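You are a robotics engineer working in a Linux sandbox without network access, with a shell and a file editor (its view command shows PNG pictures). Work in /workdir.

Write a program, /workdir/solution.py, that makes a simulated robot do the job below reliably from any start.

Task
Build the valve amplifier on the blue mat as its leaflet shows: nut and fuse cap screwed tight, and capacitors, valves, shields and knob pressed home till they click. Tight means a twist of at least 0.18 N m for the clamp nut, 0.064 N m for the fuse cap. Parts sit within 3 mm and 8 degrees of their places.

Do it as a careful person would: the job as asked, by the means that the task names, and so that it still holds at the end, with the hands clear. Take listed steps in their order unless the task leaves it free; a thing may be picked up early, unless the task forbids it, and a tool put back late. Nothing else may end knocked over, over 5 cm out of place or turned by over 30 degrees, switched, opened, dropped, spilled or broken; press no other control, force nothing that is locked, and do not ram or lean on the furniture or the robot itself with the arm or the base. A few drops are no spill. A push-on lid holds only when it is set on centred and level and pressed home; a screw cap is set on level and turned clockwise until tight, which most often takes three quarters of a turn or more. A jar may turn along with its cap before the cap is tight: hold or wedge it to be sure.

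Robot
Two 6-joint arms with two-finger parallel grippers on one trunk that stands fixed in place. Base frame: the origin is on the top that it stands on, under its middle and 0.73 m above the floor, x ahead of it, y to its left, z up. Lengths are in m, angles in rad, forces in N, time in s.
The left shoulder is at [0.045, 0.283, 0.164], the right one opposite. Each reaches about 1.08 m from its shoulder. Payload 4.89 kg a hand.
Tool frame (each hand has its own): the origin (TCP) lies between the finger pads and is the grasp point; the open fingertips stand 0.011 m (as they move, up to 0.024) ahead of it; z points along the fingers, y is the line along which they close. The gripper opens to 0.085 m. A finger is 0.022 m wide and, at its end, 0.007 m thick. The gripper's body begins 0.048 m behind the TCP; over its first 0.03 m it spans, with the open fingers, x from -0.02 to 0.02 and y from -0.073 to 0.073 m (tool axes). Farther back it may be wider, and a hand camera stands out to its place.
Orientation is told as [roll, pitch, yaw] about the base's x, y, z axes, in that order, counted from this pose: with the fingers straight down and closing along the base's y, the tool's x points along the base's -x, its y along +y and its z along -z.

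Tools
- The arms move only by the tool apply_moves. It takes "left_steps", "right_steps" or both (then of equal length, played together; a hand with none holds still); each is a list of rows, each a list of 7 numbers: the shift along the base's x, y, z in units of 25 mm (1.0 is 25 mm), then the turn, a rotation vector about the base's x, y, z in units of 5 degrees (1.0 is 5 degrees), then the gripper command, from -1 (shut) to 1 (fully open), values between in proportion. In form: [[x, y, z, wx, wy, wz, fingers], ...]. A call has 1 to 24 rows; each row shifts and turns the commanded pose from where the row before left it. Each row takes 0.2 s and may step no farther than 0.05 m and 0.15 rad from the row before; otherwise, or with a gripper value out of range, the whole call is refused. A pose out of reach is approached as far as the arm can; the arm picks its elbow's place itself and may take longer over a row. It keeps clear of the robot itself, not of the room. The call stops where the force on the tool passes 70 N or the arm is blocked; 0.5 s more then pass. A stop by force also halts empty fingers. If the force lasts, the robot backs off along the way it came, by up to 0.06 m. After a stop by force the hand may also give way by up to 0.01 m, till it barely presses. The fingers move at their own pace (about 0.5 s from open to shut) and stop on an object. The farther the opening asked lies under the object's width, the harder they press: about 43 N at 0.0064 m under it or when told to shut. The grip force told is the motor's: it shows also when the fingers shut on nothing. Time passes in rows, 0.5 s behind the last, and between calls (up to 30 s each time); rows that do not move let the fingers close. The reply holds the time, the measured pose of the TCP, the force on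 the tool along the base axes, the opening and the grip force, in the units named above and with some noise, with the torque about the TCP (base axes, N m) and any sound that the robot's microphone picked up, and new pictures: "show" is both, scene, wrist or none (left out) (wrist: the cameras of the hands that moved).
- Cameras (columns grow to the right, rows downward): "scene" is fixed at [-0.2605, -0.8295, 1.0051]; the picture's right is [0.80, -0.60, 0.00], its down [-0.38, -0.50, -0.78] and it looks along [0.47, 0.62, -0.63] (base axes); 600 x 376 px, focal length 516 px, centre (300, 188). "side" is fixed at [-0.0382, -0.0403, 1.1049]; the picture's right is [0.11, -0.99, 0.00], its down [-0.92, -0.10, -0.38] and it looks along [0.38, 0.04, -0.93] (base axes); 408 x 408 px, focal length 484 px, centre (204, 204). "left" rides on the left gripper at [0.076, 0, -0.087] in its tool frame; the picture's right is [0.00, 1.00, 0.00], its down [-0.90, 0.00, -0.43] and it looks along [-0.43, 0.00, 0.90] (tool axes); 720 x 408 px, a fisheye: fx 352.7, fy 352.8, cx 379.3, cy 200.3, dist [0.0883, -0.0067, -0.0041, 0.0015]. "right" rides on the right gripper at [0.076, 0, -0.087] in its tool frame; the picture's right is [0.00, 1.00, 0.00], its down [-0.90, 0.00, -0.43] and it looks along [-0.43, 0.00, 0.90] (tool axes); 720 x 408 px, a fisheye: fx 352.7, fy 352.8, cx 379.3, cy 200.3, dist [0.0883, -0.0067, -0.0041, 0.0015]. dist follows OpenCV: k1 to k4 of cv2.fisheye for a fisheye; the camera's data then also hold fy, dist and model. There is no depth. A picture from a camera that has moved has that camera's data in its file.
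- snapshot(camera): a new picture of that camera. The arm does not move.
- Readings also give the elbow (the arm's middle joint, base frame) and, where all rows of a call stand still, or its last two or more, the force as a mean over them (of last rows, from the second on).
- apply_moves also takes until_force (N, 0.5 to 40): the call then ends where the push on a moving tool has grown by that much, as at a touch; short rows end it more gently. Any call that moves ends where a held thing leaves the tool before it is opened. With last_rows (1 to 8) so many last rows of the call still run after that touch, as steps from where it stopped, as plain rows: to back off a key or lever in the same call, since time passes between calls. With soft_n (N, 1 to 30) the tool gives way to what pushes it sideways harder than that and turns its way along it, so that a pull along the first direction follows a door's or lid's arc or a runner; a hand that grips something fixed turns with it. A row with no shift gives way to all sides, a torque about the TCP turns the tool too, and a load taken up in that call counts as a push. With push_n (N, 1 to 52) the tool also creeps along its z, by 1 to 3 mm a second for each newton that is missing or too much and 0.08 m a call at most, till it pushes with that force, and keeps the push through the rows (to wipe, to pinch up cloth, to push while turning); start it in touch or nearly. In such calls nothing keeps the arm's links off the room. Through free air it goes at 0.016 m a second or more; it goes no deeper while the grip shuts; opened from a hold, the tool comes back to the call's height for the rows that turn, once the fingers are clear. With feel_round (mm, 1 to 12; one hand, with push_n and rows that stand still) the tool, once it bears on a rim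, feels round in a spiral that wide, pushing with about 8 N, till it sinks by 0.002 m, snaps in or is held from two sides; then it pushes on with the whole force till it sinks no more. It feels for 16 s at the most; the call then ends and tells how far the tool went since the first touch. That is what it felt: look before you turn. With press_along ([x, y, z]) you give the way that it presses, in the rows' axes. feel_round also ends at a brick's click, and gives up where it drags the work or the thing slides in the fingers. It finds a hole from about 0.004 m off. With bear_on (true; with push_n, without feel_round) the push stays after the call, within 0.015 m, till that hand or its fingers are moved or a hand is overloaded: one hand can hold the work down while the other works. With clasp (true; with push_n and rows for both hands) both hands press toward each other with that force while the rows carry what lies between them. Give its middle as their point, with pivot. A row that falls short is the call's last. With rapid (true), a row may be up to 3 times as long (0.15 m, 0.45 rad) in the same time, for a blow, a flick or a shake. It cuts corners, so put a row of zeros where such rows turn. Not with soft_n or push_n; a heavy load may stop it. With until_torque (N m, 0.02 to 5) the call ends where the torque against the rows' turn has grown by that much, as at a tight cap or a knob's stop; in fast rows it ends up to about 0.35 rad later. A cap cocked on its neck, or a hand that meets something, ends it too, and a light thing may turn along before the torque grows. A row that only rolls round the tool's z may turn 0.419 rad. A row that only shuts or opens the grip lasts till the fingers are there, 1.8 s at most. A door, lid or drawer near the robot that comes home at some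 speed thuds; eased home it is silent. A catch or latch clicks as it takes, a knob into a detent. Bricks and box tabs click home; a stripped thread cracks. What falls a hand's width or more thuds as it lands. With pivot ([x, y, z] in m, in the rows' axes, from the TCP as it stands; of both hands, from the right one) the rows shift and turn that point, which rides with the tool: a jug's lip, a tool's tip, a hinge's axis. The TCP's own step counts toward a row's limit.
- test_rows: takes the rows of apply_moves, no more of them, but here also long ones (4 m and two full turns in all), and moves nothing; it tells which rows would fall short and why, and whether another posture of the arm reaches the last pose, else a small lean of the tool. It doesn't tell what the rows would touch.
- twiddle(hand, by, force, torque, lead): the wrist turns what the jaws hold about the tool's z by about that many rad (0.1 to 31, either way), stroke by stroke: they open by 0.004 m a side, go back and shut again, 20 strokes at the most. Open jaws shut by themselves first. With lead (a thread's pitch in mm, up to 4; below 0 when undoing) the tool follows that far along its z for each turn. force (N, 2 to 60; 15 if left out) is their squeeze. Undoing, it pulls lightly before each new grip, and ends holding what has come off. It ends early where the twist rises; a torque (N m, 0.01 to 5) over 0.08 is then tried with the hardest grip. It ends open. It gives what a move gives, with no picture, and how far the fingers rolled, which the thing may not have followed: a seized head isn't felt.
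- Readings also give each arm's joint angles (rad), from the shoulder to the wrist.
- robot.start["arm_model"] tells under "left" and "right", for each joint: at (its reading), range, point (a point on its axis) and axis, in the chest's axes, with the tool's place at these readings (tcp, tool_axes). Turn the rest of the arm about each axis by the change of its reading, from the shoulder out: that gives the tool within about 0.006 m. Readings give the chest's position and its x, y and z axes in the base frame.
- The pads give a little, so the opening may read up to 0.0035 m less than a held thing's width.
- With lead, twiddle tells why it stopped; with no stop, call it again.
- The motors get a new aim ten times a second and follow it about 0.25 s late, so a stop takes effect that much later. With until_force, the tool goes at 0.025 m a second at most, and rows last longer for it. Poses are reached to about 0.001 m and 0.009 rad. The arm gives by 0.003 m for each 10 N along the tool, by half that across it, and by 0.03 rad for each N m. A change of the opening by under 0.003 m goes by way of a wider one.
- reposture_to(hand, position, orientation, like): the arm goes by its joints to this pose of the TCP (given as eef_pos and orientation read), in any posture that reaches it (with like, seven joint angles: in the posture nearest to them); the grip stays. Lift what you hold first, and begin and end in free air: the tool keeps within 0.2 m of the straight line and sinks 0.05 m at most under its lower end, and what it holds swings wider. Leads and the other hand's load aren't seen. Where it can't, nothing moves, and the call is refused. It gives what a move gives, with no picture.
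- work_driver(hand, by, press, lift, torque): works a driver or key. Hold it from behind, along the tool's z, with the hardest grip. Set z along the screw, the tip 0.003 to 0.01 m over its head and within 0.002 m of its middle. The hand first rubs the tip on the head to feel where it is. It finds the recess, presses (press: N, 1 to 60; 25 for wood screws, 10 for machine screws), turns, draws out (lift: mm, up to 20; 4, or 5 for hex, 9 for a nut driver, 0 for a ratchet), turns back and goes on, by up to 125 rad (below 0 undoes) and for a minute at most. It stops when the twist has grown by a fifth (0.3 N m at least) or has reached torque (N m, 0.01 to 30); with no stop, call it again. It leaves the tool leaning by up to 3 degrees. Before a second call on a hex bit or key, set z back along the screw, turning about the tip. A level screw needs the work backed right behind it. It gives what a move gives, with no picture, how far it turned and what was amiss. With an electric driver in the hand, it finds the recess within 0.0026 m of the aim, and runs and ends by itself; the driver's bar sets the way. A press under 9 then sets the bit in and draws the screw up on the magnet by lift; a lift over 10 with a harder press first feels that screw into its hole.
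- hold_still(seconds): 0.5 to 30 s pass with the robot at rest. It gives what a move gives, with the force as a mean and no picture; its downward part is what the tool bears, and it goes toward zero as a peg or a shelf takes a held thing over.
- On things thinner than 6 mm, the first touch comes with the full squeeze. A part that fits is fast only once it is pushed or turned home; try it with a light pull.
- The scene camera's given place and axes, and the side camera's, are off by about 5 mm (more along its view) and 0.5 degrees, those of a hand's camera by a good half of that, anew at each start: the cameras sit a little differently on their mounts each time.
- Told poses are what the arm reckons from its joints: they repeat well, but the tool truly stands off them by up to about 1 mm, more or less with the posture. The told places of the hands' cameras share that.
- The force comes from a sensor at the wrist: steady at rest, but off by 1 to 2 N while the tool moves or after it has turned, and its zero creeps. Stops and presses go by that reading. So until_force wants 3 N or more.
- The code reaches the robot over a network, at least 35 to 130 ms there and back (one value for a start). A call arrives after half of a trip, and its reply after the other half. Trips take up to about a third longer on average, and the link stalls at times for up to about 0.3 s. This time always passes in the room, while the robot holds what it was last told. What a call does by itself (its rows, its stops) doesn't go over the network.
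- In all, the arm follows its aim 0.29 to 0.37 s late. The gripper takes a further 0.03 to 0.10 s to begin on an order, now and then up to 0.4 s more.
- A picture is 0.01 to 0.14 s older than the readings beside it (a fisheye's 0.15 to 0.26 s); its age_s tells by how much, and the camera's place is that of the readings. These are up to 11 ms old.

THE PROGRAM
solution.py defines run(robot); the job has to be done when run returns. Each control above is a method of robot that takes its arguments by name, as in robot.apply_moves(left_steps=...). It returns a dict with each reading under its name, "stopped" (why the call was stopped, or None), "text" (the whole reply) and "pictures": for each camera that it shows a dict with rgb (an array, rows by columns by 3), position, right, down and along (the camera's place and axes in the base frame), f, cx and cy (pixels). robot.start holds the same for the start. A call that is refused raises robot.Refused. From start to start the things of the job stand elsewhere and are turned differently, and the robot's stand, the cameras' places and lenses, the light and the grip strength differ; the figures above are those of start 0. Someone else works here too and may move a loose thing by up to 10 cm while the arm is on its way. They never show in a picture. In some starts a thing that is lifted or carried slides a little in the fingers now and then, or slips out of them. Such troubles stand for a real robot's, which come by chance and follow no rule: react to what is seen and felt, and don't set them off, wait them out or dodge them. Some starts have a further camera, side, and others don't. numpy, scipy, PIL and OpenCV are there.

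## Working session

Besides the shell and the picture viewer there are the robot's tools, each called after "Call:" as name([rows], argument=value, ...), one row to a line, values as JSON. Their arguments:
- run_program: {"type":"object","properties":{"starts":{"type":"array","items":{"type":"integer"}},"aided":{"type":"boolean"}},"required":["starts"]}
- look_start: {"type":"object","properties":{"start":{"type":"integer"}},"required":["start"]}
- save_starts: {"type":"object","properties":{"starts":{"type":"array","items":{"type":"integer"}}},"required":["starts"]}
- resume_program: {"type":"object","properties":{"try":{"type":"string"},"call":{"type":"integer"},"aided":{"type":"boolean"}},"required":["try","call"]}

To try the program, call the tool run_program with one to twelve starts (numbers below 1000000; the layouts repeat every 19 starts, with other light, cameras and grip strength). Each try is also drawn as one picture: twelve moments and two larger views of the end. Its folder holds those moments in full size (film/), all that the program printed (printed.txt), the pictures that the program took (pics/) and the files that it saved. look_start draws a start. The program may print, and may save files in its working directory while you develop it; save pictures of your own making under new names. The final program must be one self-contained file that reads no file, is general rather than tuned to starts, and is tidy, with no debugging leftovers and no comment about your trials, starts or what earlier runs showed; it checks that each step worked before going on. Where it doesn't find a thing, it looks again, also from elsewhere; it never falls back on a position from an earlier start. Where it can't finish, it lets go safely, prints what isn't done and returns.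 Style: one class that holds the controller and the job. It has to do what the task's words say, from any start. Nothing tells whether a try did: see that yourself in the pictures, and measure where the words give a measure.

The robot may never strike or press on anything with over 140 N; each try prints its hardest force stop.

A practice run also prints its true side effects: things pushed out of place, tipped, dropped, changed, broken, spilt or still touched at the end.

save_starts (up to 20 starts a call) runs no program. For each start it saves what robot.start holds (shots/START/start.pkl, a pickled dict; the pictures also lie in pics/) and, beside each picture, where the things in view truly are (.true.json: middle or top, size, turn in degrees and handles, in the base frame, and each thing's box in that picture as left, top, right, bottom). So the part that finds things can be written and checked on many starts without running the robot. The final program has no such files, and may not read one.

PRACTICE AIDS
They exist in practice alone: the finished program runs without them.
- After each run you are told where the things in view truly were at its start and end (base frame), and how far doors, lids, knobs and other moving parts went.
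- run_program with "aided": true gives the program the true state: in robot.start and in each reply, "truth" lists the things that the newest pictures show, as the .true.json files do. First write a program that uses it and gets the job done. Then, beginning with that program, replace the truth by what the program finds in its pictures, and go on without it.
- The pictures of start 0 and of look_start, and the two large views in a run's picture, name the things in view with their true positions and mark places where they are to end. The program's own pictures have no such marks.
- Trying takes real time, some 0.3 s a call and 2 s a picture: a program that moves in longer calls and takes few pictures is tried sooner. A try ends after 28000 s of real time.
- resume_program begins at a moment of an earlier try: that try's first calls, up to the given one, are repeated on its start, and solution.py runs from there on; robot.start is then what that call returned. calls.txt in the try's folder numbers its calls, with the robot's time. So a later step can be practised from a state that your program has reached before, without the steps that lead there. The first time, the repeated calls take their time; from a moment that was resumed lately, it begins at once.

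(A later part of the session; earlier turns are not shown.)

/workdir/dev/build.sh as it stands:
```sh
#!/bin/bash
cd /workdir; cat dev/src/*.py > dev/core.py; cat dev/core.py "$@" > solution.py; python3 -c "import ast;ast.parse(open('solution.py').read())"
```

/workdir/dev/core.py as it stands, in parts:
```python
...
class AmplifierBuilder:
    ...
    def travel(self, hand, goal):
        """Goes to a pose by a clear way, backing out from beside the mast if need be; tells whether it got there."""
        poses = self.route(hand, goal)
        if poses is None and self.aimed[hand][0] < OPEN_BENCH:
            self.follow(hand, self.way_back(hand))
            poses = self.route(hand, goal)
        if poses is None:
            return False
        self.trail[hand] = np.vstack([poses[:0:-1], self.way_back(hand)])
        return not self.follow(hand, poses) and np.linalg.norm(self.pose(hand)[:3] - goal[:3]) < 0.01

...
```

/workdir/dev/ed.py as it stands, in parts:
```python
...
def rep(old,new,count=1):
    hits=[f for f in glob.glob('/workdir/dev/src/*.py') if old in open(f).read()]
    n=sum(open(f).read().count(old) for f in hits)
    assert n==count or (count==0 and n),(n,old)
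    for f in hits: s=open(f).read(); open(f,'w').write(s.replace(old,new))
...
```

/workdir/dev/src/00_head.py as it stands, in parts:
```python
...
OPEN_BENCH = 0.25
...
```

```bash
cd /workdir; cat dev/src/60_job.py
```

```text
    # ------------------------------------------------------------------ fitting

    def to_go(self, hand, target):
        """How far the held part's foot is above its place."""
        return (carried(self.held[hand], self.pose(hand)).foot - target.foot) @ target.axis

    def feel_in(self, hand, target, push):
        """Feels round for the hole and presses the part in; tells whether it sank, and eases off if not."""
        sank = self.stay(hand, 2, push_n=push, feel_round=3, press_along=(-target.axis).tolist())
        if not sank:
            self.glide(hand, shifted(self.aimed[hand], push * ARM_GIVE * target.axis))
        return sank

    def push_down(self, hand, target, step, force):
        """Moves the held part straight toward its place until it bears with this force."""
        way = -(self.to_go(hand, target) + 0.008) * target.axis
        self.glide(hand, shifted(self.aimed[hand], way), step, until_force=force)

    def rest(self, hand, seat, target):
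        """Lowers a part onto its place; tells whether it is down."""
        for _ in range(2):
            self.push_down(hand, target, 0.0012, 3)
            if self.to_go(hand, target) < 0.003:
                break
            self.feel_in(hand, target, 7)
        return -0.005 < self.to_go(hand, target) < 0.007

    def click(self, hand, seat, target):
        """Presses a part home; tells whether it clicked.

        A shield that is down is not felt round with, since that would work its valve loose.
        """
        if "snap" not in self.heard:
            self.push_down(hand, target, 0.0007, 8 + 2 * min(seat.misfits, 3))
        if "snap" not in self.heard and (seat.kind.name != "shield" or self.to_go(hand, target) > 0.003):
            self.feel_in(hand, target, 14 + 2 * min(seat.misfits, 3))
        if "snap" not in self.heard and self.to_go(hand, target) < 0.003:
            self.silent_seats.add(seat.fixture)
        return self.heard.rfind("snap") > self.heard.rfind("pop")

    def free_roll(self, hand, pose):
        """How far the open hand can roll from a pose, anticlockwise and clockwise."""
        spheres, roll, limits = hand_spheres(self.asked[hand]), self.posture(hand, pose[None]).roll[0], []
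        for way in (1, -1):
            angles = way * np.arange(0, max(STROKE_ROLL - way * roll, 0.01), 0.1)
            poses = rolled(pose, angles)
            clear = (self.body_clearance(hand, poses, spheres) > 0.006) & (self.hand_clearance(poses, spheres) > 0.001)
            limits.append(angles[np.cumprod(clear[1:]).sum()])
        return limits

    def screw(self, hand, seat, target):
        """Sets a part on its thread and screws it down; tells whether it is tight."""
        sank = self.feel_in(hand, target, 6)
        if self.to_go(hand, target) > seat.rim - (0.0012 if sank else 0.0025):
            return False
        home = carried(self.held[hand], self.pose(hand)).foot - self.to_go(hand, target) * target.axis
        self.held[hand] = side_hold(seat.kind)
        square = pose_holding(self.held[hand], Record(foot=home, axis=target.axis), tool_axes(self.pose(hand))[:, 1])
        for to_go in (THREADS[seat.kind.name].length, 0.0):
            self.set_opening(hand, 2 * seat.kind.radius + 0.01)
            if self.run_down(hand, square, to_go, THREADS[seat.kind.name].twists):
                return True
            self.set_opening(hand, 0.0)
            if not self.glide(hand, shifted(self.aimed[hand], 0.012 * target.axis), 0.001, until_force=4):
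                return False
        self.set_opening(hand, 2 * seat.kind.radius + 0.01)
        self.held[hand] = None
        return False

    def run_down(self, hand, square, to_go, twists):
        """Turns a part down its thread, stroke by stroke, to the pose square; tells whether it came tight."""
        up = -tool_axes(square)[:, 2]
        back, forth = self.free_roll(hand, shifted(square, 0.002 * up))
        stops = 0
        while to_go > -0.004 and back - forth > 0.15:
            self.wind_back(hand, shifted(square, max(to_go, 0.0) * up), back)
            twist = float(np.interp(to_go, (-0.0025, -0.001), twists))
            stopped = self.note(self.robot.twiddle(hand=hand, by=back - forth, torque=twist, lead=THREAD_PITCH / MM))
            self.aimed[hand] = self.pose(hand)
            to_go -= max(self.reading["fingers rolled"], 0.1) / (2 * np.pi) * THREAD_PITCH
            stops = stops + 1 if "twist" in str(stopped) else 0
            if stops > 1 and self.reading["fingers rolled"] < 0.5 and to_go < 0.0025:
                return True
            if stops > 4:
                break
        return False

    def wind_back(self, hand, pose, angle):
        """Rolls the open hand to where it stands this far anticlockwise of a pose."""
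        now = np.diff(self.posture(hand, np.array([pose, self.aimed[hand]])).roll)[0]
        poses = rolled(pose, np.linspace(now, angle, int(abs(angle - now) / 0.14) + 2))
        self.follow(hand, np.vstack([self.aimed[hand], poses]))

    def stays_put(self, hand, part):
        """Looks whether a part that nothing holds fast is still where the hand let go of it."""
        view = self.snap(hand)
        self.shade([view], self.known())
        return not is_gone(view, self.settle([view], part, (2, 1.2)))

    def mark(self, seat, done):
        seat.done = done
        self.chassis.fixtures = FIXTURES + [other.fixture for other in self.seats if other.done]

    def install(self, hand, seat):
        """Fits the held part to a seat and lets go; where that fails, lifts it off again."""
        plan = self.plan_fitting(hand, self.held[hand], seat)
        if plan is None or not self.approach(plan) or not self.still_holds(hand):
            return
        view = self.snap(hand)
        if not self.check_chassis(view):
            self.survey()
            return
        target = self.place_of(seat)
        pose = pose_holding(self.held[hand], target, plan.across)
        self.heard = ""
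        self.glide(hand, shifted(pose, (self.stack_top(seat) + 0.022) * target.axis), 0.01)
        self.glide(hand, shifted(pose, (seat.rim + 0.003) * target.axis), 0.002, until_force=3)
        fitted = self.still_holds(hand) and getattr(self, seat.fastening)(hand, seat, target)
        if fitted and self.still_holds(hand):
            self.let_go(plan)
            self.mark(seat, seat.fastening != "rest" or self.stays_put(hand, target))
        else:
            seat.misfits += 1
            self.withdraw(plan)

    def press_on(self, seat):
        """Presses on a fitted part with the fingertips; notes it as not done if it isn't there."""
        part, opening = self.place_of(seat), 0.023 * (seat.kind.name == "shield")
        hold = Record(kind=seat.kind, foot=(fingertip(opening) + seat.kind.height + 0.006) * UP, axis=-UP)
        plans = list(filter(None, (self.plan(hand, hold, part, opening - width_of(hold), rise=0.03) for hand in HANDS)))
        for plan in sorted(plans, key=lambda plan: plan.risk + 0.3 * (self.parked[plan.hand] is not None)):
            self.set_opening(plan.hand, opening)
            if self.approach(plan):
                self.glide(plan.hand, plan.pose, 0.004, until_force=4)
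                felt = self.glide(plan.hand, shifted(plan.pose, -0.016 * part.axis), 0.0008, until_force=12)
                self.mark(seat, bool(felt))
                self.withdraw(plan)
                self.set_opening(plan.hand, FULL_OPENING)
                return

    def mend_pops(self):
        """Where a part was heard to come loose, presses on the parts around until one clicks."""
        for _ in range(3):
            if not self.pops:
                return
            place, self.heard = self.pops.pop(), ""
            near = [(np.linalg.norm((self.place_of(seat).foot - place)[:2]), seat)
                    for seat in self.seats if seat.done and seat.fastening == "click"]
            for distance, seat in sorted(near, key=lambda pair: pair[0]):
                if distance < 0.1 and "snap" not in self.heard:
                    self.press_on(seat)

    # ------------------------------------------------------------------ the job

    def next_seat(self, kind):
        return min(self.open_seats(kind), key=lambda seat: seat.misfits, default=None)

    def work_on(self, kind, attempt):
        """One attempt to fit a part of this kind.

        A shield clicks on only one of the sockets, and on neither if it is upside down, which does not show.
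        """
        if self.missing(kind) > 0 or attempt % 3 == 2:
            self.survey(0.6 * ((attempt + 1) % 3 - 1))
        parts = [part for part in self.parts if part.kind is kind]
        hand = self.fetch(parts[attempt % len(parts)], self.next_seat(kind)) if parts else None
        if hand is None:
            return
        self.silent_seats = set()
        for _ in range(3):
            if self.still_holds(hand):
                self.install(hand, self.next_seat(kind))
            if self.held[hand] and kind.name == "shield" and len(self.silent_seats) == len(self.open_seats(kind)):
                self.held[hand] = upended(self.held[hand])
                break
        self.set_down(hand)
        if not self.still_holds(hand):
            self.mend_pops()

    def hemmed_in(self, part):
        """Whether a part will be much harder to take at its own step than it is while the chassis is bare."""
        if box_gap(middle_of(part), *slab(self.chassis, CHASSIS_HALF, PLATE_TOP)) > 0.07 or part.kind.name == "fuse":
            return False
        earlier = list(itertools.takewhile(lambda seat: seat.kind is not part.kind, self.seats))
        later = copy.copy(self)
        later.chassis = Record(**dict(vars(self.chassis), fixtures=FIXTURES + [seat.fixture for seat in earlier]))
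        later.parts = [other for other in self.parts if all(other.kind is not seat.kind for seat in earlier)]
        now, then = self.plan_grasp(part), later.plan_grasp(part)
        return then is None or (now is not None and now.trouble + 0.5 < then.trouble)

    def clear_chassis(self):
        """Moves those parts away from the chassis that the work on it would hem in."""
        for part in 2 * list(self.parts):
            if self.is_known(part) and not any(self.held.values()) and self.hemmed_in(part):
                self.move_aside(part)

    def build(self):
        """Works through the leaflet, always at the first step that is not done."""
        self.clear_chassis()
        attempts = dict.fromkeys(KINDS, 0)
        while not all(seat.done for seat in self.seats) and not any(self.held.values()):
            kind = next(seat.kind for seat in self.seats if not seat.done)
            if attempts[kind.name] > 6:
                return
            wanted = self.wanted(kind)
            self.work_on(kind, attempts[kind.name])
            attempts[kind.name] += self.wanted(kind) >= wanted

    def run(self):
        try:
            if self.find_bench():
                self.build()
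            else:
                print("The mat with the chassis was not found.")
        except self.robot.Refused as refusal:
            print("The robot refused a call:", refusal)
        for hand in HANDS:
            self.set_down(hand)
        for hand in 2 * HANDS:
            self.make_room(hand)
        undone = [seat.kind.name for seat in self.seats if not seat.done]
        print("Not fitted: " + ", ".join(undone) if undone else "The amplifier is built.")


def run(robot):
    AmplifierBuilder(robot).run()
```

```bash
cd /workdir; cat dev/src/40_find.py
```

```text
    # ------------------------------------------------------------------ finding

    def fit(self, views, things, leeways, reaches=(4, 3, 2, 1.2, 1.2), calibrate=()):
        """Moves things until their outlines lie on the pictures' edges, and gives the moved copies.

        A thing's leeway is the likely error of its place and turn, as six numbers or as a matrix
        whose columns are the ways it may move. Reaches are in mm, one for each round.
        The cameras of the hands in calibrate are adjusted along with the things: how each sits
        on its mount, and how far the arm swayed from its told pose in each view.
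        """
        bases = [np.diag(leeway) if np.ndim(leeway) == 1 else leeway for leeway in leeways]
        first, size = 6 * len(things), len(CAMERA_LEEWAY)
        mounts = {hand: first + size * k + np.arange(size) for k, hand in enumerate(calibrate)}
        sways = first + size * len(calibrate) + np.arange(6 * len(views) * bool(calibrate)).reshape(-1, 6)
        gone = np.concatenate([np.zeros(first)] + [self.mount[hand] / CAMERA_LEEWAY for hand in calibrate]
                              + [view.sway / SWAY_LEEWAY for view in views[:len(sways)]])
        for reach in reaches:
            matches = []
            for (n, view), (k, thing) in itertools.product(enumerate(views), enumerate(things)):
                match = edge_offsets(view, thing, reach * MM)
                rows = np.zeros((len(match.points), len(gone)))
                turning = np.cross(match.points - thing.foot, match.slopes)
                rows[:, 6 * k:6 * k + 6] = np.hstack([match.slopes, turning]) @ bases[k]
                if view.hand in calibrate:
                    slopes = camera_slopes(view, match)
                    rows[:, mounts[view.hand]] = slopes * CAMERA_LEEWAY
                    rows[:, sways[n]] = slopes[:, :6] * SWAY_LEEWAY
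                matches.append((rows, match.offsets, match.worth, match.span))
            rows, offsets, worth, span = (np.concatenate(column) for column in zip(*matches))
            step = np.zeros(len(gone))
            for tolerance in (0.6, 0.4, 0.3, 0.3):
                weighted = rows.T * worth / (1 + ((offsets - rows @ step) / (tolerance * span)) ** 2) ** 2
                step = np.linalg.solve(weighted @ rows + np.eye(len(gone)), weighted @ offsets - gone)
            gone += step
            changes = [basis @ part for basis, part in zip(bases, step[:first].reshape(-1, 6))]
            things = [moved(thing, change[:3], Rotation.from_rotvec(change[3:]).as_matrix())
                      for thing, change in zip(things, changes)]
            for hand in calibrate:
                self.mount[hand] = gone[mounts[hand]] * CAMERA_LEEWAY
            for view, columns in zip(views, sways):
                view.sway = gone[columns] * SWAY_LEEWAY
            for view in views:
                self.aim(view)
        return things

    def match_flat(self, views, height, paint, pattern, yaws):
        """Where a level pattern of one paint lies best: its middle and its axes."""
        cell = 0.004
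        places = level_grid((-0.3, -0.7), (0.9, 0.8), cell, height)
        found = paint_map(views, places, paint).astype(np.float32)
        offsets = level_grid((-0.32, -0.32), (0.321, 0.321), cell, 0.0)
        best = None
        for yaw in yaws:
            x, y, _ = np.moveaxis(np.abs(offsets @ yawed(yaw)), -1, 0)
            merit = cv2.filter2D(found, -1, pattern(x, y).astype(np.float32), borderType=cv2.BORDER_CONSTANT)
            if best is None or merit.max() > best[0]:
                best = merit.max(), places.reshape(-1, 3)[merit.argmax()] * [1, 1, 0], yawed(yaw)
        return best[1:]

    def balance_white(self, views):
        """Takes the bare bench beside the mat as each camera's measure of colour and lightness."""
        places = level_grid((0.0, -0.3), (0.5, 0.5), 0.01, 0.0)
        if self.mat is not None:
            x, y, _ = np.moveaxis((places - self.mat.foot) @ self.mat.axes, -1, 0)
            places = places[(x < -MAT_HALF[0]) | (y > MAT_HALF[1])]
        for hand in {view.hand for view in views}:
            tints = []
            for view in views:
                if view.hand == hand:
                    pixels, shown = in_sight(view, places)
                    tints.append(sample(view.tint, pixels)[shown])
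            tints = np.concatenate(tints)
            warmth = tints[:, 0]
            self.white[hand][:] = np.median(tints[np.abs(warmth - np.percentile(warmth, 75)) < 0.1], axis=0)

    def find_mat(self, views):
        def pattern(x, y):
            beyond = np.maximum(x - MAT_HALF[0], y - MAT_HALF[1])
            return np.clip(-beyond / 0.002, -1, 1) * (np.abs(beyond) < 0.03)

        foot, axes = self.match_flat(views, MAT_TOP, "mat", pattern, np.radians(np.arange(-20, 21, 2)))
        mat = Record(foot=foot, axes=axes, edges=[rectangle_outline(-MAT_HALF, MAT_HALF, MAT_TOP, 0.012)], fixtures=[])
        mat, = self.fit(views, [mat], [FLAT_LEEWAY], (8, 5, 3))
        self.mat = mat if outline_score(views, mat) > LIKELY else None
        return self.mat is not None

    def find_chassis(self, views):
        """Finds the chassis by its wooden cheeks, and tells its front from its back by its fixtures."""
        def pattern(x, y):
            beyond = np.maximum(np.abs(x - 0.135) - 0.006, y - CHASSIS_HALF[1])
            return np.clip(0.5 - beyond / 0.004, 0, 1) - 0.25 * (beyond < 0.02)

        foot, axes = self.match_flat(views, MAT_TOP + CHEEK_TOP, "wood", pattern, np.radians(np.arange(0, 180, 2)))
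        cheek = np.array([PLATE_HALF[0], -CHASSIS_HALF[1]])
        points, tangents = rectangle_outline(-PLATE_HALF, PLATE_HALF, PLATE_TOP)
        lengthwise = tangents[:, 1] == 0
        edges = [rectangle_outline(cheek, CHASSIS_HALF, CHEEK_TOP), rectangle_outline(-CHASSIS_HALF, -cheek, CHEEK_TOP),
                 (points[lengthwise], tangents[lengthwise])]
        fixtures = FIXTURES + [seat.fixture for seat in self.seats if seat.done]
        return self.either_way(views, Record(foot=foot + MAT_TOP * UP, axes=axes, edges=edges, fixtures=fixtures))

    def find_rack(self, views):
        def pattern(x, y):
            beyond = np.maximum(x - RACK_HALF[0], y - RACK_HALF[1])
            return np.clip(-beyond / 0.002, -1, 1) * (beyond < 0.02)

        foot, axes = self.match_flat(views, MAT_TOP + RACK_TOP, "white", pattern, np.radians(np.arange(0, 180, 2)))
        edges = [rectangle_outline(-RACK_HALF, RACK_HALF, RACK_TOP)]
        edges += [circle_outline([x * MM, 0, RACK_TOP], radius * MM) for x, radius in RACK_HOLES]
        return self.either_way(views, Record(foot=foot + MAT_TOP * UP, axes=axes, edges=edges, fixtures=[]))

    def either_way(self, views, flat):
        """Fits a flat thing as it is and turned end for end, and gives the better."""
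        guesses = self.fit(views, [flat, moved(flat, 0.0, yawed(np.pi))], [FLAT_LEEWAY] * 2, (8, 6, 4, 2))
        return max(guesses, key=lambda guess: outline_score(views, guess))

    def on_ground(self, places):
        """These places, set down on what lies there: the bench, a mat, the rack or the chassis."""
        places = np.array(places, float)
        x, y, _ = np.moveaxis((places - self.mat.foot) @ self.mat.axes, -1, 0)
        height = MAT_TOP * ((np.abs(x) < MAT_HALF[0]) & (y < MAT_HALF[1]))
        for thing, half, top in ((self.rack, RACK_HALF, RACK_TOP), (self.chassis, CHASSIS_HALF, PLATE_TOP)):
            over = (np.abs((places - thing.foot) @ thing.axes)[..., :2] < half).all(-1)
            height = np.where(over, thing.foot[2] + top, height)
        places[..., 2] = height
        return places

    def settle(self, views, part, reaches=(4, 3, 2, 1.2)):
        """A copy of a resting part, fitted to the pictures, with its score.

        It is taken to stand or lie level, unless it fits clearly better when it may lean.
        """
        def fitted(guess, sink, tip):
            guess, = self.fit(views, [guess], [np.array([0.005, 0.005, sink, tip, tip, 0.2])], reaches)
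            if guess.kind.name in EITHER_WAY_UP and guess.axis[2] < -0.2:
                guess = upended(guess)
            guess.score = score_of(views, guess)
            return guess

        level = fitted(part, 0.0003, 0.001)
        if len(views) < 2 or level.score < LIKELY / 2:
            return level
        free = fitted(level, 0.002, 0.15)
        return free if free.score > level.score + 0.04 else level

    def search(self, views, kind, places, tilts, count, before=()):
        """The likeliest poses of a part that rests over one of these places with one of these tilts.

        What the views before show just as well does not count.
        """
        def merit(chunk, stride):
            now, then = (resemblance(some, kind, feet[chunk], axes[chunk], "broad", stride) for some in (views, before))
            return now - np.maximum(then, 0)

        feet = resting_foot(kind, places[:, None], leaning(tilts)).reshape(-1, 3)
        axes = np.tile(leaning(tilts), (len(places), 1))
        for stride, keep in ((7, 200 * count), (1, 100 * count)):
            merits = [merit(slice(k, k + 2000), stride) for k in range(0, len(feet) + 1, 2000)]
            best = np.argsort(-np.concatenate(merits))[:keep]
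            feet, axes = feet[best], axes[best]
        found = []
        while len(feet) and len(found) < count:
            found.append(self.settle(views, Record(kind=kind, foot=feet[0], axis=axes[0])))
            apart = (np.linalg.norm(feet - feet[0], axis=1) > 0.01) | (axes @ axes[0] < 0.8)
            feet, axes = feet[apart], axes[apart]
        return found

    def place_of(self, seat):
        """A seat's part as it stands when it is home."""
        return mounted(self.chassis, seat.fixture)

    def open_seats(self, kind):
        return [seat for seat in self.seats if seat.kind is kind and not seat.done]

    def is_vacant(self, part):
        """Whether nothing that is known takes up a part's room; it may enclose what is on its own seat."""
        points = body_points(part)
        gap = np.minimum.reduce([box_gap(points, *slab(self.chassis, CHASSIS_HALF, PLATE_TOP)), mast_gap(points),
                                 self.room_gap(points) + 0.005])
        if (gap < 0).mean() > 0.12 or any(overlap(part, other) for other in self.parts):
            return False
        if any(level_distance(self.place_of(seat).foot, part.foot) < 0.007 for seat in self.open_seats(part.kind)):
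            return True
        too_wide = [mounted(self.chassis, fixture) for fixture in FIXTURES if KINDS[fixture[0]].radius > part.kind.bore]
        return (all(share_within(fixture, part) < 0.3 for fixture in too_wide)
                and not any(overlap(part, self.place_of(seat)) for seat in self.seats if seat.done))

    def wanted(self, kind):
        """How many parts of this kind should be lying about."""
        return len(self.open_seats(kind)) - sum(hold.kind is kind for hold in self.held.values() if hold)

    def missing(self, kind):
        return self.wanted(kind) - sum(part.kind is kind for part in self.parts)

    def admit(self, guesses, least):
        """Takes those guesses for parts that score well enough, as long as such parts are missing."""
        for part in sorted(guesses, key=lambda guess: -guess.score):
            if part.score > least and self.missing(part.kind) > 0 and self.is_vacant(part):
                self.parts.append(part)

    def forget(self, part):
        self.parts = [other for other in self.parts if other is not part]

    def is_known(self, part):
        return any(other is part for other in self.parts)

    def busy_places(self, views, middle, half, cell, least):
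        """Places around a middle where there seems to be something that is not known yet."""
        places = self.on_ground(level_grid(middle[:2] - half, middle[:2] + half, cell, 0.0)).reshape(-1, 3)
        places = places[(self.room_gap(places) > -0.01) & (busyness(views, places) > least)]
        return places[self.things_gap(places + 0.008 * UP) > 0.004]

    def racked_fuse(self):
        foot = self.rack.foot + self.rack.axes @ [RACK_HOLES[0][0] * MM, 0.0, RACK_FLOOR]
        return Record(kind=KINDS["fuse"], foot=foot, axis=UP, score=SURE)

    def lacking(self):
        return [kind for kind in KINDS.values() if self.missing(kind) > 0]

    def take_stock(self, views):
        """Finds the loose parts anew: those that stand, and those that still are as they were."""
        earlier = [part for part in self.parts if part.kind.name != "fuse" or not self.fuse_in_rack]
        for part in earlier:
            part.score = 1.15 * score_of(views, part)
        self.parts = [self.racked_fuse()] if self.fuse_in_rack else []
        places = self.busy_places(views, self.mat.foot, BENCH_HALF, 0.003, 0.16)
        standing = [part for kind in self.lacking() for part in self.search(views, kind, places, [0], 6)]
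        self.admit(earlier + [part for part in standing if part.score > SURE], FAINT)
        self.shade(views, self.known())
        self.note_clutter(views)

    def note_clutter(self, views):
        places = self.busy_places(views, self.mat.foot, BENCH_HALF, 0.004, 0.3) + 0.012 * UP
        self.clutter = KDTree(np.vstack([places[self.things_gap(places) > 0.011], -UP]))

    def backdrop(self, kind):
        """The first survey's pictures, if every part of this kind was found in them."""
        complete = sum(part.kind is kind for part in self.first_parts) == sum(seat.kind is kind for seat in self.seats)
        return self.first_views if complete else []

    def discounted(self, guess):
        """A guess with its score lowered by what the first survey shows of it where no such part was."""
        if not any(part.kind is guess.kind and overlap(part, guess) for part in self.first_parts):
            guess.score -= max(score_of(self.backdrop(guess.kind), guess) - 0.05, 0.0)
        return guess

    def guess_at(self, views, kind):
        """Where a part may be that was not seen standing, the likeliest first.

        It is likelier near where it got lost, on its seat or where it came from, and less likely
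        on the next kit's mat or where it has been looked for before.
        """
        places = self.busy_places(views, self.mat.foot, BENCH_HALF, min(kind.radius, 0.004), 0.17)
        beyond = -(places - self.mat.foot) @ self.mat.axes[:, 1] - MAT_HALF[1]
        zones = [(places[beyond < 0.015], TILTS, 20, 0.0),
                 (places[(beyond >= 0.015) & (beyond < 0.15)], TILTS, 20, 0.1)]
        guesses = []
        if kind.name in self.last_seen:
            perches = [self.place_of(seat).foot + height * UP for seat in self.open_seats(kind)
                       for height in np.arange(0, max(self.stack_top(seat), 0) + 0.002, 0.002)]
            zones += [(places[level_distance(places, self.last_seen[kind.name]) < 0.13], FINE_TILTS, 20, -0.08),
                      (places, [0], 6, 0.0), (np.array(perches), (0, 12), 3, -0.08)]
            guesses = [(self.settle(views, part), -0.04) for part in [*self.first_parts, self.racked_fuse()]
                       if part.kind is kind]
        guesses += [(guess, doubt) for zone, tilts, count, doubt in zones
                    for guess in self.search(views, kind, zone, tilts, count, self.backdrop(kind))]
        ranked = []
        for guess, doubt in guesses:
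            looks = sum(other.kind is kind and overlap(guess, other) for other in self.examined)
            ranked.append((self.discounted(guess).score - doubt - 0.06 * looks, guess))
        return [guess for _, guess in sorted(ranked, key=lambda pair: -pair[0]) if self.is_vacant(guess)]

    def look_around(self, place, yaw, distance):
        """Pictures of a place from three sides, as far as the hands can get there."""
        views = []
        for hand in sorted(HANDS, key=lambda hand: INWARD[hand] * place[1]):
            if len(views) < 2 and self.make_room(hand):
                for turn in (0.0, 2.1, 4.2):
                    views += self.look_at(hand, place, yaw + turn, distance)
        return views

    def examine(self, guess):
        """Looks closely at a guessed part, and gives it as it fits best there."""
        self.examined.append(guess)
        views = self.look_around(middle_of(guess), np.arctan2(guess.axis[1], guess.axis[0]) + 0.5, 0.18)
        return self.refit(views, guess, False) if views else Record(**dict(vars(guess), score=0.0))

    def hunt(self, views, kind):
        """Looks closely at the places where a missing part may be, until it is found.

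        The more places have been looked at in vain, the fainter a likeness will do.
        """
        least = np.interp(sum(other.kind is kind for other in self.examined), (0, 12), (LIKELY, DIM))
        guesses, seen = self.guess_at(views, kind), []
        while guesses and len(seen) < 8 and self.missing(kind) > 0:
            seen.append(self.examine(guesses[0]))
            self.admit(seen, SURE)
            guesses = [guess for guess in guesses if np.linalg.norm(middle_of(guess) - middle_of(guesses[0])) > 0.018]
        self.admit(seen, least * FAINTNESS.get(kind.name, 1))
        self.note_clutter(views)

    def overhangs_mat(self):
        """Whether the chassis stands so far over the mat's edge that it may tip."""
        corners = (np.array([[1, 1], [1, -1], [-1, 1], [-1, -1]]) * CHASSIS_HALF) @ self.chassis.axes.T[:2]
        return (np.abs((self.chassis.foot + corners - self.mat.foot) @ self.mat.axes)[:, :2] > MAT_HALF + 0.02).any()

    def survey(self, turn=0.0, calibrate=()):
        """Looks over the whole bench with both hands; tells whether the chassis was found."""
        views = []
        for hand, sights in SURVEY.items():
            self.make_room(hand)
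            for x, y, yaw in sights:
                views += self.look_at(hand, self.mat.foot + self.mat.axes @ [x, y, 0.0], yaw + turn, 0.34)
        for kind in self.lacking():
            if kind.name in self.last_seen:
                views += self.look_around(self.on_ground(self.last_seen[kind.name]), 1.6 + turn, 0.24)
        self.balance_white(views)
        self.chassis = None
        self.shade(views)
        self.rack, self.chassis = self.find_rack(views), self.find_chassis(views)
        for hand in calibrate:
            self.make_room(hand)
            for yaw in np.array([1.6, 0.0, -1.6]) + 1.6 * (hand == "right"):
                views += self.look_at(hand, self.chassis.foot + PLATE_TOP * UP, yaw + turn, 0.21)
        self.shade(views)
        leeways = [TIPPED_LEEWAY if self.overhangs_mat() else FLAT_LEEWAY, FLAT_LEEWAY, FLAT_LEEWAY]
        self.chassis, self.mat, self.rack = self.fit(views, [self.chassis, self.mat, self.rack], leeways,
                                                     (7, 5, 4, 3, 2, 1.5, 1.2), calibrate)
        if outline_score(views, self.chassis) < LIKELY:
            return False
        self.take_stock(views)
        for kind in self.lacking():
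            self.hunt(views, kind)
        if calibrate:
            self.first_views, self.first_parts = views[:11], [copy.copy(part) for part in self.parts]
        return True

    def find_bench(self):
        """Finds the blue mat, then everything on and around it, and calibrates the hands' cameras."""
        views = []
        for hand in HANDS:
            self.glide(hand, shifted(self.aimed[hand], [-0.02, 0.0, 0.08]))
        for swing in (0.0, 0.3, -0.2):
            views += [self.snap(hand) for hand in HANDS if self.park(hand, swing)]
            self.balance_white(views)
            if self.find_mat(views):
                return any(self.survey(turn, HANDS) for turn in (0.0, 0.6))
        return False

    def refit(self, views, part, trusted):
        """The pose in which a part fits close pictures best, near the one that it was thought to have.

        It takes more evidence to give up a trusted pose, or to turn it end for end.
        """
        self.shade(views, [other for other in self.known() if share_within(other, part) < 0.12])
        middle = middle_of(part)
        places = self.on_ground(level_grid(middle - 0.018, middle + 0.019, 0.003, 0.0)).reshape(-1, 3)
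        unmoved = self.settle(views, part)
        guesses = [unmoved, *filter(self.is_vacant, self.search(views, part.kind, places, TILTS, 4))]
        best = max(map(self.discounted, guesses),
                   key=lambda guess: guess.score + 0.04 * (guess.axis @ part.axis + (trusted and guess is unmoved)))
        if part.kind.name in ENDS_ALIKE:
            best = max(best, upended(best),
                       key=lambda way: end_evidence(views, way) + 6 * trusted * (way.axis @ part.axis))
        return self.discounted(self.settle(views, best))

    def locate(self, views, part):
        """Fits a part to close pictures, and notes what has newly turned up around it; tells whether it is there."""
        self.forget(part)
        self.last_seen[part.kind.name] = middle_of(part)
        seen = self.refit(views, part, True)
        if seen.score < DIM * FAINTNESS.get(part.kind.name, 1) or is_gone(views[-1], seen):
            return False
        vars(part).update(vars(self.settle(views[-1:], seen, (2, 1.2))))
        self.parts.append(part)
        self.shade(views, self.known())
        places = self.busy_places(views[-1:], middle_of(part), 0.08, 0.003, 0.16)
        for kind in KINDS.values():
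            if self.wanted(kind) > 0 and kind.name != "fuse":
                for other in self.search(views, kind, places, [0], 2):
                    if other.score > SURE + 0.08 and self.is_vacant(other):
                        self.parts.append(other)
        return True

    def check_chassis(self, view):
        """Fits the chassis to a close picture; tells whether it is still about where it was."""
        chassis, = self.fit([view], [self.chassis], [NEAR_LEEWAY])
        if outline_score([view], chassis) < LIKELY:
            return False
        self.chassis = chassis
        return True
```

```bash
cd /workdir; cat dev/ed.py; cat dev/log.py | head -80
```

```text
import re,glob
def rep(old,new,count=1):
    hits=[f for f in glob.glob('/workdir/dev/src/*.py') if old in open(f).read()]
    n=sum(open(f).read().count(old) for f in hits)
    assert n==count or (count==0 and n),(n,old)
    for f in hits: s=open(f).read(); open(f,'w').write(s.replace(old,new))
def fn(name,new):
    """replace whole def (function or method) by new text ('' deletes)"""
    hit=0
    for f in glob.glob('/workdir/dev/src/*.py'):
        L=open(f).read().split('\n')
        ind_new=len(new.lstrip('\n'))-len(new.lstrip()) if new.strip() else None
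        for i,l in enumerate(L):
            m=re.match(r'( *)def '+name+r'\(',l)
            if m and len(m.group(1))<=4 and (ind_new is None or ind_new==len(m.group(1))):
                ind=len(m.group(1)); j=i+1
                while j<len(L) and (not L[j].strip() or len(L[j])-len(L[j].lstrip())>ind): j+=1
                if new.strip():
                    while not L[j-1].strip(): j-=1
                L[i:j]=new.strip('\n').split('\n') if new.strip() else []; open(f,'w').write('\n'.join(L)); hit+=1; break
    assert hit==1,(name,hit)


import pickle, time, traceback
np.set_printoptions(precision=1, suppress=True, linewidth=200)
TRUE={'ring transformer':'transformer','clamp dish':'dish','clamp nut':'nut','cartridge fuse':'fuse','fuse cap':'fuse cap','can capacitor':'capacitor','small valve':'small valve','valve shield':'shield','large valve':'large valve','volume knob':'knob'}
LOG=open('log.txt','w'); VIEWS=[]; STATES={}; TRACE=[]
def lean_of(a): return np.degrees(np.arccos(np.clip(a[2],-1,1)))
def hs(h): return '(x%.1f z%.1f a%.1f)'%(1e3*h.foot[0],1e3*h.foot[2],np.degrees(np.arctan2(h.axis[0],-h.axis[2]))) if h else 'None'
class Spy:
    def __init__(s,r): s.r=r; s.start=r.start; s.Refused=r.Refused; s.n=0; s.truth=[]
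    def __getattr__(s,name):
        def f(**k):
            r=getattr(s.r,name)(**k); s.n+=1; s.last=(name,{a:b for a,b in k.items() if 'steps' not in a and a not in('press_along','hand')}); s.hand=k.get('hand') or ('left' if 'left_steps' in k else 'right')
            s.truth=r.get('truth') or s.truth
            TRACE.append(dict(n=s.n,name=name,args=s.last[1],hand=s.hand,r={a:b for a,b in r.items() if a not in('pictures','text')}))
            return r
        return f
class L0(AmplifierBuilder):
    def p(b,*a): print('%d %.0f'%(b.robot.n,b.reading['clock']),*a,file=LOG,flush=True)
    def true(b,part):
        T=[t for t in b.robot.truth if TRUE.get(t['name'])==part.kind.name]
        if not T: return 'notruth'
        t=min(T,key=lambda t:np.linalg.norm(middle_of(part)-t['centre'])); return 'err %s tilt %.0f/%s'%((middle_of(part)-t['centre'])*1e3,lean_of(part.axis),t['tilt'])
    def note(b,r):
        st=super(L0,b).note(r); h=b.robot.hand; name,k=b.robot.last
        if st or r.get('heard') or 'push_n' in k or name=='twiddle':
            s=(st or '').replace('the force on the tool changed by as much as was asked','FORCE').replace('it sank and bears again, or is held from two sides','SANK').replace('the twist at the wrist rose to the torque asked for','TORQUE').split('; the commanded')[0].split('hand): ')[-1]
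            ex=' togo %.1f off %s'%(1e3*b.to_go(h,b.tg),1e3*(carried(b.held[h],b.pose(h)).foot-b.tg.foot)[:2]) if b.held[h] and getattr(b,'tg',None) else ' at %s'%(1e3*b.pose(h)[:3])
            if name=='twiddle': ex+=' roll %.2f rolled %s/%s T%.2f'%(r[h+'_joint angles'][6],r.get('fingers rolled'),r.get('strokes'),r[h+'_wrist_torque'][2])
            b.p('   ',' '.join('%s=%.3g'%i for i in k.items()),'->',s,ex,'F',np.array(r[h+'_wrist_force']),'w%.1f'%(1e3*b.opening(h)),('HEARD %s'%r['heard']) if r.get('heard') else '')
        return st
    def state(b): return pickle.dumps({k:v for k,v in vars(b).items() if k not in('robot','reading','clutter','first_views')})
    def snap(b,h):
        v=super(L0,b).snap(h); v.n=len(VIEWS)
        VIEWS.append(dict({k:x for k,x in vars(v).items() if k.startswith('told') or k in('hand','pose','opening','idle_pose')},truth=b.robot.truth,call=b.robot.n,
            tag='/'.join(f.name for f in traceback.extract_stack() if f.name in('survey','pick_up','install','set_down','verify','find_bench','look_at','examine')),held=b.held[h] and (b.held[h].kind.name,b.held[h].foot,b.held[h].axis),
            mount=b.mount[h].copy(),white=b.white[h].copy(),parts=[(p.kind.name,p.foot,p.axis) for p in b.parts],chassis=b.chassis and (b.chassis.foot,b.chassis.axes,b.chassis.fixtures)))
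        return v
    def travel(b,h,g):
        r=super(L0,b).travel(h,g)
        if not r: b.p('NOTRAVEL',h,np.round(b.aimed[h],2).tolist(),np.round(g,2).tolist())
        return r
    def survey(b,*a,**k):
        t=time.process_time(); r=super(L0,b).survey(*a,**k); b.p('SURVEY',r,'cpu %.0f'%(time.process_time()-t),'; '.join('%s %s %.0f s%.2f'%(p.kind.name,np.rint(p.foot[:2]*1e3).astype(int),lean_of(p.axis),getattr(p,'score',0)) for p in b.parts)); return r
    def locate(b,views,part):
        t=time.process_time(); n=len(b.parts); f,a=part.foot,part.axis; r=super(L0,b).locate(views,part)
        b.p('  locate v',[v.n for v in views],'GONE' if not r else 'moved %s %.0fdeg s%.2f %s'%((part.foot-f)*1e3,np.degrees(np.arccos(min(part.axis@a,1))),part.score,b.true(part)),'NEW %s'%[(p.kind.name,p.foot*1e3) for p in b.parts[n:]] if len(b.parts)>n else ''); return r
    def check_chassis(b,v):
        o=b.chassis; r=super(L0,b).check_chassis(v); T=[t for t in b.robot.truth if 'chassis' in t['name']]
        b.p('  chassis v',v.n,r,'moved',(b.chassis.foot-o.foot)[:2]*1e3,'s%.2f'%outline_score([v],b.chassis),'err',T and (b.chassis.foot-T[0]['centre'])[:2]*1e3,'hold',v.load and b.true(v.load[0])); return r
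    def stays_put(b,h,part):
        v=b.snap(h); b.shade([v],b.known()); q=b.settle([v],part,(2,1.2)); o=b.settle([v],moved(part,np.array([0.03,0.03,0])),(2,1.2))
        b.p('  STAYS',part.kind.name,'s%.2f surplus %.0f; off-place %.0f'%(q.score,surplus(v,q,0.07),surplus(v,o,0.07))); return not is_gone(v,q)
    def examine(b,g):
        n=len(VIEWS); r=super(L0,b).examine(g); b.p('  examine v',n,len(VIEWS)-n,g.kind.name,g.foot*1e3,'%.0f s%.2f ->'%(lean_of(g.axis),g.score),r.foot*1e3,'s%.2f'%r.score,b.true(r)); return r
    def press_on(b,seat):
        b.tg=None; super(L0,b).press_on(seat); b.p('  PRESSED',seat.fixture,b.heard,seat.done)
    def follow(b,h,poses,**k):
        r=super(L0,b).follow(h,poses,**k); e=wrap(b.aimed[h]-poses[-1])*1e3
        if not r and 'push_n' not in k and (np.abs(e[:3]).max()>2.2 or np.abs(e[3:]).max()>15): b.p('    drift',h,e)
        return r
    def pick_up(b,part,plan):
        b.tg=None; b.p('PICK',part.kind.name,part.foot*1e3,plan.hand,'direct' if plan.direct else 'DETOUR',hs(plan.hold),'risk %.1f'%plan.risk)
        r=super(L0,b).pick_up(part,plan); b.p('  picked' if r else '  PICKFAIL','w%.1f g%.0f'%(1e3*b.opening(plan.hand),b.reading[plan.hand+'_grip_force'])); return r
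    def set_down(b,h):
        b.tg=None; had=b.held[h]; r=super(L0,b).set_down(h); had and b.p('  setdown',r.foot*1e3 if r else 'FAIL',r and r.axis); return r
    def install(b,h,seat):
        b.tg=mounted(b.chassis,seat.fixture); r=super(L0,b).install(h,seat); b.tg=None; b.p('  INSTALLED' if seat.done else '  MISFIT',seat.fixture); return r
    def work_on(b,*a):
        STATES[b.robot.n]=(b.state(),b.clutter); return super(L0,b).work_on(*a)
    def clear_chassis(b):
        STATES[b.robot.n]=(b.state(),b.clutter); return super(L0,b).clear_chassis()
L=L0
def run(robot):
    b=L(Spy(robot))
    try: b.run()
    except Exception: b.p('CRASH',traceback.format_exc()); print(traceback.format_exc()[-600:])
    pickle.dump(dict(trace=TRACE,views=VIEWS,states=STATES,end=(b.state(),b.clutter),start={k:v for k,v in robot.start.items() if k!='pictures'}),open('log.pkl','wb'))
    print('cpu %.0f'%time.process_time())
```

```bash
cd /workdir/dev; sed -E 's/[0-9]+:14\/[0-9]+s /./g' fuzz.txt | cut -c1-260 | tail -n +7; kill -- -$(cat /tmp/bash_jobs.1000/80f12a066e79/pid); python3 - <<'E'
from ed import *
rep("if poses is None and self.aimed[hand][0] < OPEN_BENCH:","if poses is None and self.aimed[hand][0] < OPEN_BENCH and self.parked[hand] is None:")
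E
cd /workdir; dev/build.sh dev/log.py; cd dev; OMP_NUM_THREADS=1 timeout 500 python3 fuzz.py '[87,103]' | cut -c1-600; cat fuzz.py | head -70
```

```text
 ....................................................................................
87:14/34s 103:4/289s chassis [0.18 0.07] -99
  dish [0.09 0.19] r sw1.0 r0.6  v2 NOTRAVEL(left [ 0.16  0.03  0.64  0.    0.   -2.57]->[ 0.44  0.29  0.64  0.    0.   -1.57]) put(sw0.0 r0.9)
  fuse cap [ 0.07 -0.04] NOPLAN SURVEY
 
from fake import *
F.stays_put=lambda b,*a:True
POOL=[]
for s in STARTS[:-1]:
    st,mat,rack,ch,cl,parts=pickle.load(open(f'/workdir/dev/scene{s}.pkl','rb')); POOL+=[(n,f-mat.foot) for n,f,a in parts if n!='fuse']
def make(seed):
    rng=np.random.default_rng(seed); b=scene(STARTS[seed%14]); old=[p for p in b.parts if p.kind.name!='fuse']; b.parts=[b.racked_fuse()]
    pts=b.clutter.data; b.clutter=KDTree(pts[((pts-b.mat.foot)@b.mat.axes[:,1]<-0.29)|(pts[:,2]<0)])
    while True:
        wild=rng.random()<0.6; yaw=rng.uniform(-3.14,3.14) if wild else -1.57+rng.normal(0,.06)
        b.chassis.foot=b.mat.foot*[1,1,0]+[-0.07,0,MAT_TOP]+np.append(rng.uniform(-1,1,2)*(0.1 if wild else 0.04),0); b.chassis.axes=yawed(yaw)
        e=b.chassis.foot+rectangle_outline(-CHASSIS_HALF,CHASSIS_HALF,0.005)[0]@b.chassis.axes.T
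        if min(box_gap(e,*slab(b.rack,RACK_HALF,RACK_TOP)).min(),mast_gap(e).min())>0.015 and b.chassis.foot[0]>0.17: break
    for seat in b.seats:
        k=seat.kind
        if k.name=='fuse': continue
        C=[f for n,f in POOL if n==k.name]
        while True:
            ax=heading(rng.uniform(0,6.28)) if 'valve' in k.name and rng.random()<0.12 else UP
            P=b.on_ground(b.mat.foot+C[rng.integers(len(C))]+np.append(rng.normal(0,.04,2),0)); p=Record(kind=k,foot=resting_foot(k,P,ax),axis=ax); q=part_spheres(p)[:,:3]
            if P[2]<0.005 and P[0]>b.mat.foot[0]-0.37 and b.things_gap(q).min()>0.01 and b.room_gap(q).min()>0.01 and min(level_distance(q,b.arm_base(h)).min() for h in HANDS)>0.085 and P[1]-b.mat.foot[1]>-0.31 and np.hypot(max(abs(P[0])-.06,0),P[1])>0.02+k.radius: break
        b.parts.append(p)
    return b
def job(seed):
    b=make(seed); t=time.time(); b.build(); n=sum(x.done for x in b.seats)
    L=[l for l in b.out.split('\n') if any(w in l for w in('NO','SURV'))] if n<14 else []
    return f'{seed}:{n}/{time.time()-t:.0f}s'+(' chassis %s %.0f'%(b.chassis.foot[:2],np.degrees(np.arctan2(b.chassis.axes[1,0],b.chassis.axes[0,0])))+''.join('\n'+l[:230] for l in list(dict.fromkeys(re.sub(r' \d+\.\ds','',l) for l in L))[-2:])+'\n' if n<14 else '')
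if __name__=='__main__':
    from multiprocessing import Pool
    for r in Pool(2).imap_unordered(job,eval(sys.argv[1])): print(r,end=' ',flush=True)
```

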